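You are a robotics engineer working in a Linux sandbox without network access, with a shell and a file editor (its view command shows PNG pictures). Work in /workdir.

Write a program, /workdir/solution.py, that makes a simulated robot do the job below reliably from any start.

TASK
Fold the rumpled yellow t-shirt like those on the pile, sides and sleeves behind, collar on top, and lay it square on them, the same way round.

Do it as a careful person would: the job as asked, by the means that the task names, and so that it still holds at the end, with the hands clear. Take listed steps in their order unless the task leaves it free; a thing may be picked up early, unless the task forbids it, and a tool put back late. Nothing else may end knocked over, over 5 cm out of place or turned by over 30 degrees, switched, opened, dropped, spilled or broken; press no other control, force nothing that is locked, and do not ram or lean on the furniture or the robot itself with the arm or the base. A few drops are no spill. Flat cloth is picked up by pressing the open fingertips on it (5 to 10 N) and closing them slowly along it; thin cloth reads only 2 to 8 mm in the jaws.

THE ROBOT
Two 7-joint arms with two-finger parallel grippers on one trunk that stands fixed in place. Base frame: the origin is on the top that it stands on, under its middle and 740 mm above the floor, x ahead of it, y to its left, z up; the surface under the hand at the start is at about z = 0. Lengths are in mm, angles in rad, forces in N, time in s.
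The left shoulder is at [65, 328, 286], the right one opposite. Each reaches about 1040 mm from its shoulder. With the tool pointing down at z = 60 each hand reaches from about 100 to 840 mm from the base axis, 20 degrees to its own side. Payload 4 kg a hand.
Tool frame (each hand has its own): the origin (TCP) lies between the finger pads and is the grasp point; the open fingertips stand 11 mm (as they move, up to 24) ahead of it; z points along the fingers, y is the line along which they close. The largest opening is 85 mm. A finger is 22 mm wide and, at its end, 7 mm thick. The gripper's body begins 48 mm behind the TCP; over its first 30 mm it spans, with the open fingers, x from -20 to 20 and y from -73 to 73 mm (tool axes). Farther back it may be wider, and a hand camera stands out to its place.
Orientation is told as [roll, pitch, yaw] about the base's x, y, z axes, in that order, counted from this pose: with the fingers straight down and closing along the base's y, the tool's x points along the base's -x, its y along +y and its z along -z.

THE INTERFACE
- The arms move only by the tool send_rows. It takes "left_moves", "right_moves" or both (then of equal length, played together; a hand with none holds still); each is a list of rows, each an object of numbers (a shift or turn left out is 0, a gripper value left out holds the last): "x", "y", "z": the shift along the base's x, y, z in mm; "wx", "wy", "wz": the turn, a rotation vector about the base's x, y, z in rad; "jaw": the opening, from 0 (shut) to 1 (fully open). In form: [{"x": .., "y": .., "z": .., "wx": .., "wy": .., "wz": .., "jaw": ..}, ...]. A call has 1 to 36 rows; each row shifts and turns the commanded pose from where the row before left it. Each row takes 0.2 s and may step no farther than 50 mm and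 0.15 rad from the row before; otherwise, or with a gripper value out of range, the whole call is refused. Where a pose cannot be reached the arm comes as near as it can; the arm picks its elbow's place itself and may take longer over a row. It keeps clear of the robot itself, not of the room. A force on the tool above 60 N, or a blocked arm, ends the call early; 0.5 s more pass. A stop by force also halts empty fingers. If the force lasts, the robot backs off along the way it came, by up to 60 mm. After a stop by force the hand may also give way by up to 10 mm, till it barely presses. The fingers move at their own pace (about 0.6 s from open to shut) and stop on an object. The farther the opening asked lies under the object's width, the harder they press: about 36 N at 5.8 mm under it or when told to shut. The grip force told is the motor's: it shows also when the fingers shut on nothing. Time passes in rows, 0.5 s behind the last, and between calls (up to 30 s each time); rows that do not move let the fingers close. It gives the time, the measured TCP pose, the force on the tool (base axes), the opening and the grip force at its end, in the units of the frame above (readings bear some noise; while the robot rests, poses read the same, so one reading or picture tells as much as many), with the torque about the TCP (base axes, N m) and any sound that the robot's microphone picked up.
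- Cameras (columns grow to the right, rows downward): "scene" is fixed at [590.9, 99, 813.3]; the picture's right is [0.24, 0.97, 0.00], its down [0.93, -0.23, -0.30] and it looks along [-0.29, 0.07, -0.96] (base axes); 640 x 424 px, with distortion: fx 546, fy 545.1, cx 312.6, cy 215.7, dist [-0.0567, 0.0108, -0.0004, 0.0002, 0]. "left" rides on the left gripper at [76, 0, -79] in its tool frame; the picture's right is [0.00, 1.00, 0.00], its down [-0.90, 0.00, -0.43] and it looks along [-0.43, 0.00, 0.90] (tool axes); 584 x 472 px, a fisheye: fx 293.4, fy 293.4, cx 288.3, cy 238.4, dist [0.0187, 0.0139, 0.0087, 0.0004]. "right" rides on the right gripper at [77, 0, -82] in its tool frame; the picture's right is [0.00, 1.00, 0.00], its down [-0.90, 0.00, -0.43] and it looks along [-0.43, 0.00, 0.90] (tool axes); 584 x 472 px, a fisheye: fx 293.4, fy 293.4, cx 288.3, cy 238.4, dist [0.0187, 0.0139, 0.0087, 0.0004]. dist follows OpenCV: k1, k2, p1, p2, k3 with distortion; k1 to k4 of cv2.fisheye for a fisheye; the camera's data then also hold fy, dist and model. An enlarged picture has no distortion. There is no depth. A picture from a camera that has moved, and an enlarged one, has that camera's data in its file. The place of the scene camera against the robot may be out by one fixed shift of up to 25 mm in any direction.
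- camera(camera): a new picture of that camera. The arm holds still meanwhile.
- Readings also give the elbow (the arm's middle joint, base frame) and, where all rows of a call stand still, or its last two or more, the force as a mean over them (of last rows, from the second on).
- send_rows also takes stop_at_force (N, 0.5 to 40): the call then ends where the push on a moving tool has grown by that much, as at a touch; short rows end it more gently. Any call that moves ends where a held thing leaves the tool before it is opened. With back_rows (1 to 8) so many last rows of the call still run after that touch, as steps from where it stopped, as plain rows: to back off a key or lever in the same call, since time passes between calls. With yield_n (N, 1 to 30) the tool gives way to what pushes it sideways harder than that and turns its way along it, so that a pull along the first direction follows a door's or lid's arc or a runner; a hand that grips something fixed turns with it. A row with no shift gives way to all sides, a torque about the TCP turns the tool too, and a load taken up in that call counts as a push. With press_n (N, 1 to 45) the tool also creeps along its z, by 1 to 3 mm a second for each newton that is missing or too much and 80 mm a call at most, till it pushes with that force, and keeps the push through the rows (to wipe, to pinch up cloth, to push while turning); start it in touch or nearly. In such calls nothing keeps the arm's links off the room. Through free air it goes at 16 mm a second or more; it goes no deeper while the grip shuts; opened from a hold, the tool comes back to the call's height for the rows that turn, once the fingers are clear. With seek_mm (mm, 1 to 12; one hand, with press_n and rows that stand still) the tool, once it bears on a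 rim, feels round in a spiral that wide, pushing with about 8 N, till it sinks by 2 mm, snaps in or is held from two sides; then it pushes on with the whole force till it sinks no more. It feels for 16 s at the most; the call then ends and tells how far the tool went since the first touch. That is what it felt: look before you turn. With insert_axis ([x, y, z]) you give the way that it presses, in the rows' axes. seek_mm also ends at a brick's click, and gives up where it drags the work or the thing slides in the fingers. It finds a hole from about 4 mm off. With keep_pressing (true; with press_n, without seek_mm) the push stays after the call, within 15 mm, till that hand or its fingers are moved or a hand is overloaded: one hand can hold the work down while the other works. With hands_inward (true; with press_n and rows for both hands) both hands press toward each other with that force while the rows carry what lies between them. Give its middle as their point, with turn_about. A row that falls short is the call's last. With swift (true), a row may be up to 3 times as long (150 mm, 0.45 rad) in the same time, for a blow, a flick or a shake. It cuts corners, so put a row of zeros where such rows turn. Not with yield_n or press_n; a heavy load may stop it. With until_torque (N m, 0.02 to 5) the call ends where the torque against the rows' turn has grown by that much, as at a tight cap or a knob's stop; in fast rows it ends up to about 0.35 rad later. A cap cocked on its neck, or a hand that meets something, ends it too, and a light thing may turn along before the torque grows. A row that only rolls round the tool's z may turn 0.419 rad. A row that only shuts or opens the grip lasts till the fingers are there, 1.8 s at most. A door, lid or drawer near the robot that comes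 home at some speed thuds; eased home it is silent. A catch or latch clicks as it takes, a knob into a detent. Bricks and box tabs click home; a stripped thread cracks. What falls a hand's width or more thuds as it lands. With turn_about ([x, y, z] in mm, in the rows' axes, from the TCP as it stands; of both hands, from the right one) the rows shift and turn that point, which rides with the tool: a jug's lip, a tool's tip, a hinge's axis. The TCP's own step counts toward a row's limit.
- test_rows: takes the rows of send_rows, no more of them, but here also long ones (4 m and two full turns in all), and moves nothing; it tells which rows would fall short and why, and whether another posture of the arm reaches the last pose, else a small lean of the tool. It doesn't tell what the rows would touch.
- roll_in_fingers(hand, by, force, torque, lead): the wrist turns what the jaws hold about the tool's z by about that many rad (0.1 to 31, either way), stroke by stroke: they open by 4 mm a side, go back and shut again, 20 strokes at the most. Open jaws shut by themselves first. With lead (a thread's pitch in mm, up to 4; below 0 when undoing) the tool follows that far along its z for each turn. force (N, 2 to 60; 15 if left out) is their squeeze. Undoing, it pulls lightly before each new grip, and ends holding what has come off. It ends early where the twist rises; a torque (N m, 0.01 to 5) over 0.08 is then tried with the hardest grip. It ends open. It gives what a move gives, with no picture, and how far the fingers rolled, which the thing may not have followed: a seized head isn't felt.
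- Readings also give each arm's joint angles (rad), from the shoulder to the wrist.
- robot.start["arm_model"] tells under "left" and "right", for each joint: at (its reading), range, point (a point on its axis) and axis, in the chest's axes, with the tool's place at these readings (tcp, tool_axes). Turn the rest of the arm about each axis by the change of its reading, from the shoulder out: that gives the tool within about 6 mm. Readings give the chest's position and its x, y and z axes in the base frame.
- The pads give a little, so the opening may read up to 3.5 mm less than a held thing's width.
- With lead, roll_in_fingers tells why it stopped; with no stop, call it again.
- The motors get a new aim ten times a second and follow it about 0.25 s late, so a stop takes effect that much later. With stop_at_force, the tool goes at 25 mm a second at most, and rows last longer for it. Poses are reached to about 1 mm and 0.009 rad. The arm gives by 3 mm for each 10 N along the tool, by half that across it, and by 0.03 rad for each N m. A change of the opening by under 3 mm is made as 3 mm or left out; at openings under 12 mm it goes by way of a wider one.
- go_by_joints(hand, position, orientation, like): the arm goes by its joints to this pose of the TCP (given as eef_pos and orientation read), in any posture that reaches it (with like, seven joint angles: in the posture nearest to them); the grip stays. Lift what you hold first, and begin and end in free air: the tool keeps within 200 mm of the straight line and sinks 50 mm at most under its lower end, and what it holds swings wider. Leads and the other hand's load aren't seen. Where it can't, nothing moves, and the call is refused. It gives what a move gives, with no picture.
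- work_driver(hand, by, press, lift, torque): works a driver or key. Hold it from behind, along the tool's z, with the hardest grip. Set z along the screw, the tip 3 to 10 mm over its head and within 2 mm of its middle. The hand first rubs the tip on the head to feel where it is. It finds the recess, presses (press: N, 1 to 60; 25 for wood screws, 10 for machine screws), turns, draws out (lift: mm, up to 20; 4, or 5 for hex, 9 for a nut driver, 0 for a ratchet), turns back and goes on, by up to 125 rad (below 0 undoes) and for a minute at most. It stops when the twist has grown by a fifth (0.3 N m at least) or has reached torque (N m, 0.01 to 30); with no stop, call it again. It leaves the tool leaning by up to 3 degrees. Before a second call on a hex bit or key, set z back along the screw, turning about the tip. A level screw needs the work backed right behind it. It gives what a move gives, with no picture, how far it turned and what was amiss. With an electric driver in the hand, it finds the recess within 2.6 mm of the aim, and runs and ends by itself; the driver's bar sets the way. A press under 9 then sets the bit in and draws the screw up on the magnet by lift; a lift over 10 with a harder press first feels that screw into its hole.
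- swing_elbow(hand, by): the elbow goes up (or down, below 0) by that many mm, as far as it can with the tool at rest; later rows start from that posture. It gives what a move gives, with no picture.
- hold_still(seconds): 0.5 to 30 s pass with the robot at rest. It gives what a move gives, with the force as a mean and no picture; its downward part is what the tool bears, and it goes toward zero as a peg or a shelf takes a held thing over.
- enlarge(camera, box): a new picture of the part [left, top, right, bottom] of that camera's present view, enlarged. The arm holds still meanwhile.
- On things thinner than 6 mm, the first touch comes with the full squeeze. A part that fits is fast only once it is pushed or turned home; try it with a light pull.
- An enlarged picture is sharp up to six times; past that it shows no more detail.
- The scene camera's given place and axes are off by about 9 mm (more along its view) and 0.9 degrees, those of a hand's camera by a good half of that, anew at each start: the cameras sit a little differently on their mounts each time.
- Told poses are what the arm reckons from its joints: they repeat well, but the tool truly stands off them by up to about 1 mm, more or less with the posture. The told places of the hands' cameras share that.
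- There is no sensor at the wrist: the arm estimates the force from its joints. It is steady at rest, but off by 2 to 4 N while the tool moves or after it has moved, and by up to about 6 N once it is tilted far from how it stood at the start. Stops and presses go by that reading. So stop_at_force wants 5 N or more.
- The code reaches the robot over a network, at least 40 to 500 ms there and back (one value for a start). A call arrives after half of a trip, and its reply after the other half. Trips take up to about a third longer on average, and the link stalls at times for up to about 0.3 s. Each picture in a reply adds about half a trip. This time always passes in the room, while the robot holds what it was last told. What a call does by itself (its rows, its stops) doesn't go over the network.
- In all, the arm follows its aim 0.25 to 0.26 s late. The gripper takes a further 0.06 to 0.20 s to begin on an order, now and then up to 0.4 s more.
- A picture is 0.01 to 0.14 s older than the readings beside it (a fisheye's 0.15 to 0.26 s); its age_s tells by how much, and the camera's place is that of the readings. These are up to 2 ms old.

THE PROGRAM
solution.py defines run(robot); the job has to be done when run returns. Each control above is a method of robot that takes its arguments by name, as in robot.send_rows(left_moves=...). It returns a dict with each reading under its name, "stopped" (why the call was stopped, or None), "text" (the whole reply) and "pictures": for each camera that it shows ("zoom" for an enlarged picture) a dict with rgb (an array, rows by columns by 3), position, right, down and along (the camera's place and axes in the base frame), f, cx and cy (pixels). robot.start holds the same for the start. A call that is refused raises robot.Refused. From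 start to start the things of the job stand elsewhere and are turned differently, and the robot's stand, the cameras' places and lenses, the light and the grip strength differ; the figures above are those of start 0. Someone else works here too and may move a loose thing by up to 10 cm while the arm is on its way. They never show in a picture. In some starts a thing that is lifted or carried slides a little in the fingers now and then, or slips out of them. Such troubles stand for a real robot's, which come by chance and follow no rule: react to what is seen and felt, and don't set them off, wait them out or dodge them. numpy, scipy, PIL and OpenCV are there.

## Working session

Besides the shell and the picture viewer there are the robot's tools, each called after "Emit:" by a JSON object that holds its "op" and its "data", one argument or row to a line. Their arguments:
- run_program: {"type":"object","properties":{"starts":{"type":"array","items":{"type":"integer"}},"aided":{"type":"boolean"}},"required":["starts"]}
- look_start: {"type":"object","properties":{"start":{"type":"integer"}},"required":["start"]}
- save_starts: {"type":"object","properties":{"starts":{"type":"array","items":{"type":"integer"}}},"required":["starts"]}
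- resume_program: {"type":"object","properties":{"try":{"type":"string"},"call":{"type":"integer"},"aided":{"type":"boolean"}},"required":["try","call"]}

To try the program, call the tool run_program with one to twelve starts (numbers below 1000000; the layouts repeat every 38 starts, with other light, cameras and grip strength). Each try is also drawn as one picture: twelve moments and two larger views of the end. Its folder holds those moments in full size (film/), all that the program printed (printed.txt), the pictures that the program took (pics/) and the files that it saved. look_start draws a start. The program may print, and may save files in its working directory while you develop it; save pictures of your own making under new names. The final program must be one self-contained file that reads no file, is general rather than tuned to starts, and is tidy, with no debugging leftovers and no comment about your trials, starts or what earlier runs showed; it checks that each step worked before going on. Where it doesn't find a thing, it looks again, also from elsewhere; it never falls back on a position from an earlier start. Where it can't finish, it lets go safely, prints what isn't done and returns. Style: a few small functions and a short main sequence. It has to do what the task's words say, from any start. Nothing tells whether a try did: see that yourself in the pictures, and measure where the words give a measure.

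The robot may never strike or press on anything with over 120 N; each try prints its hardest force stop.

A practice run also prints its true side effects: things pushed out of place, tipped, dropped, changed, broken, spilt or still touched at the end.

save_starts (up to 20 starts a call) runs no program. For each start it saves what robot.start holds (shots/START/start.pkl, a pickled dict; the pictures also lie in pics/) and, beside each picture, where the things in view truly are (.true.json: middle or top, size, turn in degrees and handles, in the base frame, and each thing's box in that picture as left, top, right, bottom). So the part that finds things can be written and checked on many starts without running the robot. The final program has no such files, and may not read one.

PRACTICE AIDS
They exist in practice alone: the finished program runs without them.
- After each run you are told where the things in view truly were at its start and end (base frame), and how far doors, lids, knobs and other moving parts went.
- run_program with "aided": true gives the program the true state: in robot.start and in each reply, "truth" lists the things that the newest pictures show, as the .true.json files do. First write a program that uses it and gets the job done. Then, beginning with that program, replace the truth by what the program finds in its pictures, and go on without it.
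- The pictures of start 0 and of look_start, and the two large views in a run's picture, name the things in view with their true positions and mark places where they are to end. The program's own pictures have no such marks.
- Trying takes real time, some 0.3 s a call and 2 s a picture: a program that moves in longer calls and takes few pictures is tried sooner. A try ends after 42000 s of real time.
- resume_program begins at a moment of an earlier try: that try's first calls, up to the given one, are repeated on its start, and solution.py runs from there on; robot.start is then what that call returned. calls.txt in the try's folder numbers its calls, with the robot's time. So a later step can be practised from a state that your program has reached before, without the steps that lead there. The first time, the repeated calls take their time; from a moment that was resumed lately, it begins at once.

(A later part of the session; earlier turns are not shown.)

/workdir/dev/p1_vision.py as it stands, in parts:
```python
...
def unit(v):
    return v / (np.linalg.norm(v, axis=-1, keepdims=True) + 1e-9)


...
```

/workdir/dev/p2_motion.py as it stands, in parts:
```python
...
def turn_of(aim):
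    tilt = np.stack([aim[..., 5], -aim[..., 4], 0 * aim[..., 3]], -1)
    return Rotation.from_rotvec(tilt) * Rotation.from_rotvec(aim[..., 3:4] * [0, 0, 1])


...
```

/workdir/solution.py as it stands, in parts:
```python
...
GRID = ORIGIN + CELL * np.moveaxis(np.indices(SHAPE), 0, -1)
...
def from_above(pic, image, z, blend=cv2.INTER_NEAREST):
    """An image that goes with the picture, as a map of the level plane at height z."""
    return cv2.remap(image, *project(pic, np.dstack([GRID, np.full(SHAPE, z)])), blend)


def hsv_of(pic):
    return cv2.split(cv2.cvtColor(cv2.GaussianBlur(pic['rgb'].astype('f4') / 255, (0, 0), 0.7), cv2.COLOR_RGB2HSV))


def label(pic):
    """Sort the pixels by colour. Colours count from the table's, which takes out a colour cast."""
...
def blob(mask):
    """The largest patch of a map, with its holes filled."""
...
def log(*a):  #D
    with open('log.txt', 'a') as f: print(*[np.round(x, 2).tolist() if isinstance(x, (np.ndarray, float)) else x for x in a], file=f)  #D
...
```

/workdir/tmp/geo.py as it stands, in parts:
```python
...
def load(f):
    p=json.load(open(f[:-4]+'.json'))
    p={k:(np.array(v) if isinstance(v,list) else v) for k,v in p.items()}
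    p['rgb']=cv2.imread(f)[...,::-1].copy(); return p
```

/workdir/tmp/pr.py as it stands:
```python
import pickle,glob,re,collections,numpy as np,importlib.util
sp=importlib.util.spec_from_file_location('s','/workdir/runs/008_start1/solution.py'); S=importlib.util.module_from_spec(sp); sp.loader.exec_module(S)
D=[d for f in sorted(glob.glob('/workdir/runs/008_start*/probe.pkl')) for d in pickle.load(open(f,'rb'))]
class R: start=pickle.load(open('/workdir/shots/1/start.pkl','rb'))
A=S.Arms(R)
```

```bash
cd /workdir; cat >> tmp/pr.py <<'E'
from numpy.linalg import norm
def chain(h,aims):
    Rm=S.turn_of(aims); tcp=aims[...,:3]; f=Rm.apply([0,0,-1]); wr=tcp-A.hand*f; sh=A.shoulder[h]; w=wr-sh; sp=norm(w,axis=-1)
    lift=np.arccos(np.clip((sp**2+A.upper**2-A.fore**2)/(2*sp*A.upper),-1,1))+np.arctan2(w[...,2],norm(w[...,:2],axis=-1))
    el=sh+A.upper*np.concatenate([S.unit(w[...,:2])*np.cos(lift)[...,None],np.sin(lift)[...,None]],-1)
    cam=tcp+Rm.apply([-70,0,100])
    return sh+0*el,el,wr,tcp-f*60,cam,Rm
def seg(a,b,n=8): return a[:,None]+(b-a)[:,None]*np.linspace(0,1,n)[None,:,None]
def dist(P,Q): return norm(P[:,:,None]-Q[:,None],axis=-1).min((1,2))
E
python3 - <<'E'
exec(open('/workdir/tmp/pr.py').read())
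X=[];Y=[];kind=[]
for a,t in D:
    m=[(int(r),why) for r,why in re.findall(r'\(row (\d+): ([^;]*)',t)]
    if not m: X.append((a['left'][-1],a['right'][-1])); kind.append('ok'); continue
    r,why=min(m)
    X.append((a['left'][r],a['right'][r])); kind.append('arm' if 'other' in why else 'body' if 'body' in why else 'joint')
    X.append((a['left'][r-1],a['right'][r-1])); kind.append('ok')
X=np.array(X); kind=np.array(kind); print(collections.Counter(kind))
C={h:chain(h,X[:,i]) for i,h in enumerate(S.HANDS)}
def parts(c): return dict(up=seg(c[0],c[1],12),fore=seg(c[1],c[2],12),hand=seg(c[2],c[3],10),cam=c[4][:,None])
P={h:parts(C[h]) for h in C}
names=list(P['left']); F={}
for i,a in enumerate(names):
    for b in names[i:]:
        F[a+'-'+b]=np.minimum(dist(P['left'][a],P['right'][b]),dist(P['left'][b],P['right'][a]))
ok=kind=='ok'; bad=kind=='arm'
for k,v in F.items(): print(k,'ok pct',np.percentile(v[ok],[0.2,1,3]).round(),' bad pct',np.percentile(v[bad],[5,25,50,75,95]).round())
M=np.array(list(F.values())).T; th=np.full(M.shape[1],90.)
def err(th): p=(M<th).any(1); return (p&ok).sum()+2*(~p&bad).sum()
for it in range(4):
    for j in range(len(th)):
        c=np.arange(40,200,3); e=[]
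        for v in c: t=th.copy(); t[j]=v; e.append(err(t))
        th[j]=c[np.argmin(e)]
p=(M<th).any(1); print(dict(zip(F,th)),'false alarm',(p&ok).sum(),'missed',(~p&bad).sum(),'of',bad.sum())
d=np.min([F[k] for k in F if 'cam' not in k],0)
for lo in range(80,200,10): s=(d>=lo)&(d<lo+10)&(ok|bad); print(lo,s.sum(),round(bad[s].mean(),2))
# body
bad=kind=='body'
mast=seg(np.zeros((len(X),3)),np.tile([0,0,900.],(len(X),1)),40)
for nm,Q in (('mast',lambda h:mast),('own',lambda h:seg(np.tile(A.shoulder[h]*[1,1,0],(len(X),1)),np.tile(A.shoulder[h],(len(X),1)))),('oth',lambda h:seg(np.tile(A.shoulder[h]*[1,-1,0],(len(X),1)),np.tile(A.shoulder[h]*[1,-1,1],(len(X),1))))):
    for a in names:
        if nm=='own' and a=='up': continue
        v=np.minimum(*[dist(P[h][a],Q(h)) for h in P]); print(nm,a,np.percentile(v[ok],[0.2,1,3]).round(),np.percentile(v[bad],[5,25,50,75,95]).round())
dev=[]
for f in glob.glob('/workdir/runs/008_start*/real.pkl'):
    for r in pickle.load(open(f,'rb')):
        dev.append([norm(chain(h,r[h][0][None])[1][0]-r[h][1]) for h in r])
dev=np.array(dev).reshape(8,25,2); print('elbow dev by step',np.median(dev,axis=(0,2)).round(),np.percentile(dev,[50,90,99]).round())
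E
```

```text
Counter({np.str_('ok'): 3600, np.str_('arm'): 481, np.str_('body'): 292, np.str_('joint'): 39})
up-up ok pct [212. 248. 272.]  bad pct [282. 329. 358. 396. 456.]
up-fore ok pct [ 67.  90. 115.]  bad pct [ 89. 150. 249. 290. 348.]
up-hand ok pct [ 62.  90. 114.]  bad pct [ 73. 124. 266. 312. 361.]
up-cam ok pct [ 67.  99. 138.]  bad pct [ 67. 169. 347. 404. 455.]
fore-fore ok pct [31. 60. 85.]  bad pct [ 47.  71.  91. 197. 325.]
fore-hand ok pct [30. 59. 83.]  bad pct [ 47.  70.  86. 163. 323.]
fore-cam ok pct [ 98. 133. 168.]  bad pct [101. 197. 234. 269. 439.]
hand-hand ok pct [33. 80. 94.]  bad pct [ 46.  70.  89. 288. 400.]
hand-cam ok pct [ 38.  70. 106.]  bad pct [ 59. 124. 175. 286. 394.]
cam-cam ok pct [ 83. 115. 174.]  bad pct [136. 208. 250. 362. 469.]
{'up-up': np.float64(40.0), 'up-fore': np.float64(40.0), 'up-hand': np.float64(103.0), 'up-cam': np.float64(109.0), 'fore-fore': np.float64(40.0), 'fore-hand': np.float64(73.0), 'fore-cam': np.float64(112.0), 'hand-hand': np.float64(91.0), 'hand-cam': np.float64(46.0), 'cam-cam': np.float64(40.0)} false alarm 243 missed 62 of 481
80 165 0.52
90 221 0.18
100 201 0.12
110 277 0.1
120 282 0.06
130 270 0.02
140 203 0.02
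150 260 0.02
160 186 0.01
170 133 0.0
180 89 0.0
190 102 0.0
mast up [ 37.  78. 105.] [ 48. 107. 135. 277. 336.]
mast fore [12. 30. 70.] [ 27.  77. 114. 246. 360.]
mast hand [ 19.  78. 102.] [ 45.  93. 263. 347. 431.]
mast cam [43. 59. 93.] [ 44. 133. 304. 381. 497.]
own fore [258. 258. 258.] [258. 261. 338. 414. 415.]
own hand [102. 118. 140.] [ 86. 121. 314. 354. 361.]
own cam [ 97. 146. 176.] [113. 177. 366. 417. 422.]
oth up [287. 308. 350.] [367. 434. 557. 644. 660.]
oth fore [117. 146. 173.] [119. 159. 348. 552. 794.]
oth hand [113. 129. 145.] [ 84. 117. 329. 570. 742.]
oth cam [ 87. 100. 123.] [ 64. 129. 297. 570. 810.]
elbow dev by step [30. 34. 43. 30. 44. 30. 33. 37. 32. 39. 30. 43. 31. 39. 36. 40. 36. 38.
 56. 39. 46. 46. 32. 16. 54.] [ 37.  87. 137.]
```

```bash
cd /workdir/runs/007_start7; ls pics | grep png | head -40 | tr '\n' ' '; head -22 calls.txt | cut -c1-150; cat pics/$(ls pics | grep json | sed -n 8p) | cut -c1-700; grep 'calib \|^pile' ../007_start*/log.txt | cut -c1-120
```

```text
000_left.png 000_right.png 000_scene.png 006_left.png 007_right.png 011_left.png 014_left.png 018_right.png 021_right.png 025_left.png 026_right.png 029_left.png 030_right.png 043_left.png 044_right.png 056_left.png 057_right.png 067_left.png 068_right.png 077_left.png 078_right.png 087_left.png 088_right.png 095_right.png 098_right.png 100_right.png 102_right.png 104_right.png 107_left.png 108_right.png 109_zoom.png 1 7.9 s go_by_joints
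2 15.9 s go_by_joints
3 18.5 s send_rows
4 18.7 s camera
5 19.1 s camera
6 21.3 s send_rows
7 25.5 s send_rows
8 25.7 s camera
9 30.9 s send_rows
10 31.2 s camera
11 34.7 s send_rows
12 37.1 s send_rows
13 37.4 s camera
14 43.4 s send_rows
15 43.6 s camera
16 47.4 s send_rows
17 51.2 s send_rows
18 51.5 s camera
19 51.9 s camera
20 56.3 s send_rows
21 56.5 s camera
22 56.9 s camera
{"position": [471.7, -105.5, 499.7], "right": [-0.8413, -0.5406, 0.0039], "down": [-0.4868, 0.7606, 0.4296], "along": [-0.2351, 0.3595, -0.9031], "f": 293.4, "cx": 288.3, "cy": 238.4, "fy": 293.4, "dist": [0.0187, 0.0139, 0.0087, 0.0004], "model": "fisheye", "age_s": 0.212}
../007_start1/log.txt:calib left [-6.54, -0.58] [np.float64(30948.0), np.float64(30692.0)]
../007_start1/log.txt:calib right [-9.33, 8.01] [np.float64(31980.0), np.float64(31896.0)]
../007_start1/log.txt:pile [540.64, 326.63] 180.33 213.47 36.0 -178.83
../007_start17/log.txt:calib left [-4.21, -6.22] [np.float64(23592.0), np.float64(24676.0)]
../007_start17/log.txt:calib right [7.8, -5.81] [np.float64(30604.0), np.float64(30644.0)]
../007_start17/log.txt:pile [488.0, 375.0] 180.0 214.0 32.0 180.0
../007_start29/log.txt:calib left [-3.26, -4.21] [np.float64(30452.0), np.float64(30260.0)]
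../007_start29/log.txt:calib right [-0.26, -3.21] [np.float64(31340.0), np.float64(31228.0)]
../007_start29/log.txt:pile [440.7, 328.06] 179.75 213.65 32.0 -178.78
../007_start30/log.txt:calib left [-10.49, -2.65] [np.float64(31512.0), np.float64(31120.0)]
../007_start30/log.txt:calib right [-0.41, -0.63] [np.float64(31452.0), np.float64(30964.0)]
../007_start30/log.txt:pile [489.0, 374.0] 178.0 212.0 36.0 180.0
../007_start31/log.txt:calib left [0.89, 6.01] [np.float64(30760.0), np.float64(30932.0)]
../007_start31/log.txt:calib right [-1.87, 5.53] [np.float64(34572.0), np.float64(34748.0)]
../007_start31/log.txt:pile [589.72, 376.66] 180.29 215.58 32.0 -178.81
../007_start34/log.txt:calib left [-0.69, 0.95] [np.float64(30992.0), np.float64(30916.0)]
../007_start34/log.txt:calib right [-0.84, -8.47] [np.float64(34584.0), np.float64(33504.0)]
../007_start34/log.txt:pile [591.76, 475.15] 181.04 215.86 32.0 -178.75
../007_start35/log.txt:calib left [5.58, 1.5] [np.float64(30480.0), np.float64(30292.0)]
../007_start35/log.txt:calib right [-2.47, 0.5] [np.float64(31588.0), np.float64(31292.0)]
../007_start35/log.txt:pile [491.47, 375.14] 177.62 215.14 32.0 -178.78
../007_start36/log.txt:calib left [-6.28, -0.43] [np.float64(30700.0), np.float64(30880.0)]
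../007_start36/log.txt:calib right [1.95, -1.94] [np.float64(33000.0), np.float64(32548.0)]
../007_start36/log.txt:pile [488.0, 375.0] 180.0 218.0 32.0 180.0
../007_start4/log.txt:calib left [4.32, 0.18] [np.float64(30916.0), np.float64(30588.0)]
../007_start4/log.txt:calib right [4.27, 4.05] [np.float64(31936.0), np.float64(32268.0)]
../007_start4/log.txt:pile [590.78, 376.91] 177.39 213.82 36.0 -178.75
../007_start7/log.txt:calib left [-0.19, 2.41] [np.float64(25892.0), np.float64(29728.0)]
../007_start7/log.txt:calib right [-0.11, -1.26] [np.float64(31380.0), np.float64(31032.0)]
../007_start7/log.txt:pile [536.38, 327.97] 181.26 215.23 28.0 -177.61
../007_start9/log.txt:calib left [1.05, 6.51] [np.float64(31240.0), np.float64(31224.0)]
../007_start9/log.txt:calib right [-1.19, -1.73] [np.float64(32548.0), np.float64(32508.0)]
../007_start9/log.txt:pile [490.56, 377.69] 182.34 217.44 40.0 -178.78
```

```bash
cd /workdir; cat tmp/geo.py | head -30; python3 - <<'E'
import sys; sys.path.insert(0,'/workdir/tmp')
import cv2,numpy as np,glob,json,importlib.util
from geo import load
sp=importlib.util.spec_from_file_location('s','/workdir/runs/007_start1/solution.py'); S=importlib.util.module_from_spec(sp); sp.loader.exec_module(S)
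def tool(p):
    y=p['right'][:2]; x=S.unit(-(0.9*p['down']+0.43*p['along'])[:2]); return np.array([x,y]).T
for s in (1,7,9,17,30,35,36,4,31,34,29):
    fs=sorted(glob.glob(f'runs/007_start{s}/pics/*.png'))[5:9]
    out=[]
    for pair in (fs[:2],fs[2:]):
        P=[load(f) for f in pair]
        c=((P[0]['position'][:2]-S.ORIGIN)/2).astype(int); w=np.s_[c[0]-80:c[0]+80,c[1]-80:c[1]+80]
        M=[np.log(S.from_above(p,p['rgb'],0,cv2.INTER_LINEAR)[w].astype('f4')+10) for p in P]
        M=[m-cv2.GaussianBlur(m,(0,0),8) for m in M]
        r=cv2.matchTemplate(M[0],M[1][20:-20,20:-20],cv2.TM_CCOEFF_NORMED); i=np.array(np.unravel_index(r.argmax(),r.shape))
        d=2*(i-20)
        e=np.linalg.solve(tool(P[0])-tool(P[1]),d)*[-1,1]
        out+=[e.round(1),round(float(r.max()),2)]
    print(s,*out,[l.split('[')[1].split(']')[0] for l in open(f'runs/007_start{s}/log.txt') if l.startswith('calib')])
ims=[]
for s in (7,17):
    fs=sorted(glob.glob(f'runs/007_start{s}/pics/*.png'))[9:11]
    for f in fs:
        p=load(f); L=S.label(p); im=S.from_above(p,p['rgb'],34,cv2.INTER_LINEAR); m=S.from_above(p,L,34)==S.PILE
        c=np.argwhere(S.blob(m)).mean(0).astype(int); w=np.s_[c[0]-75:c[0]+75,c[1]-75:c[1]+75]
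        im=cv2.resize(im[w],None,fx=3,fy=3,interpolation=cv2.INTER_CUBIC)[...,::-1].copy(); m=cv2.resize(m[w].astype('u1'),None,fx=3,fy=3,interpolation=0)
        cv2.drawContours(im,cv2.findContours(m,0,1)[0],-1,(0,0,255),1); ims.append(im)
        print(cv2.minAreaRect(S.GRID[S.blob(S.from_above(p,((L==S.PILE)&(S.hsv_of(p)[0]<160)).astype('u1'),34)>0)].astype('f4')))
cv2.imwrite('tmp/v.png',np.hstack(ims))
E
```

```text
import numpy as np, cv2
def project(pic, P):
    d = np.asarray(P, float) - pic['position']
    x, y, z = d @ pic['right'], d @ pic['down'], d @ pic['along']
    k = pic.get('dist'); 
    if pic.get('model') == 'fisheye':
        r = np.hypot(x, y) + 1e-9; t = np.arctan2(r, z)
        s = t*(1+k[0]*t**2+k[1]*t**4+k[2]*t**6+k[3]*t**8)/r
        u, v = x*s, y*s; ok = t < 1.15
    else:
        ok = z > 1; z = np.maximum(z, 1)
        u, v = x/z, y/z
        if k is not None:
            r2 = u*u+v*v; ok &= r2 < 1.5
            s = 1+k[0]*r2+k[1]*r2**2+k[4]*r2**3
            u, v = u*s+2*k[2]*u*v+k[3]*(r2+2*u*u), v*s+k[2]*(r2+2*v*v)+2*k[3]*u*v
    U = pic['f']*u+pic['cx']; V = pic.get('fy', pic['f'])*v+pic['cy']
    return np.where(ok, U, -1e4), np.where(ok, V, -1e4)
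def ortho(pic, x0=-400, x1=1000, y0=-900, y1=900, res=4, z=0):
    xs = np.arange(x1, x0, -res); ys = np.arange(y1, y0, -res)
    X, Y = np.meshgrid(xs, ys, indexing='ij')
    u, v = project(pic, np.stack([X, Y, 0*X+z], -1))
    return cv2.remap(pic['rgb'], u.astype('f4'), v.astype('f4'), cv2.INTER_LINEAR)
import json
def load(f):
    p=json.load(open(f[:-4]+'.json'))
    p={k:(np.array(v) if isinstance(v,list) else v) for k,v in p.items()}
    p['rgb']=cv2.imread(f)[...,::-1].copy(); return p
1 [-6.4 -0.3] 0.74 [-9.8  9.1] 0.81 ['-6.54, -0.58', '-9.33, 8.01']
7 [3.6 0.4] 0.93 [ 0.4 -1.4] 0.94 ['-0.19, 2.41', '-0.11, -1.26']
9 [0.6 7.1] 0.92 [-1.4 -1.4] 0.89 ['1.05, 6.51', '-1.19, -1.73']
17 [-3.7 -6.3] 0.85 [ 8.2 -5.8] 0.92 ['-4.21, -6.22', '7.8, -5.81']
30 [-10.   -2.9] 0.71 [ 0. -0.] 0.94 ['-10.49, -2.65', '-0.41, -0.63']
35 [6.2 1.5] 0.93 [-2.2  0.5] 0.93 ['5.58, 1.5', '-2.47, 0.5']
36 [-6.2 -1.2] 0.9 [ 2.3 -1.9] 0.95 ['-6.28, -0.43', '1.95, -1.94']
4 [4.5 0.2] 0.96 [3.9 3.3] 0.93 ['4.32, 0.18', '4.27, 4.05']
31 [0.7 5.8] 0.93 [-1.5  4.8] 0.72 ['0.89, 6.01', '-1.87, 5.53']
34 [-0.3  0.9] 0.96 [-0.7 -7.8] 0.86 ['-0.69, 0.95', '-0.84, -8.47']
29 [-2.8 -4.3] 0.8 [-0.7 -3.1] 0.92 ['-3.26, -4.21', '-0.26, -3.21']
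((536.0, 325.0), (178.0, 212.0), 90.0)
((538.6171875, 325.99188232421875), (215.56825256347656, 177.87464904785156), 1.2188751697540283)
((491.0, 384.0), (180.0, 214.0), 90.0)
((478.56353759765625, 377.9491882324219), (215.41159057617188, 177.3365020751953), 1.1934894323349)
```

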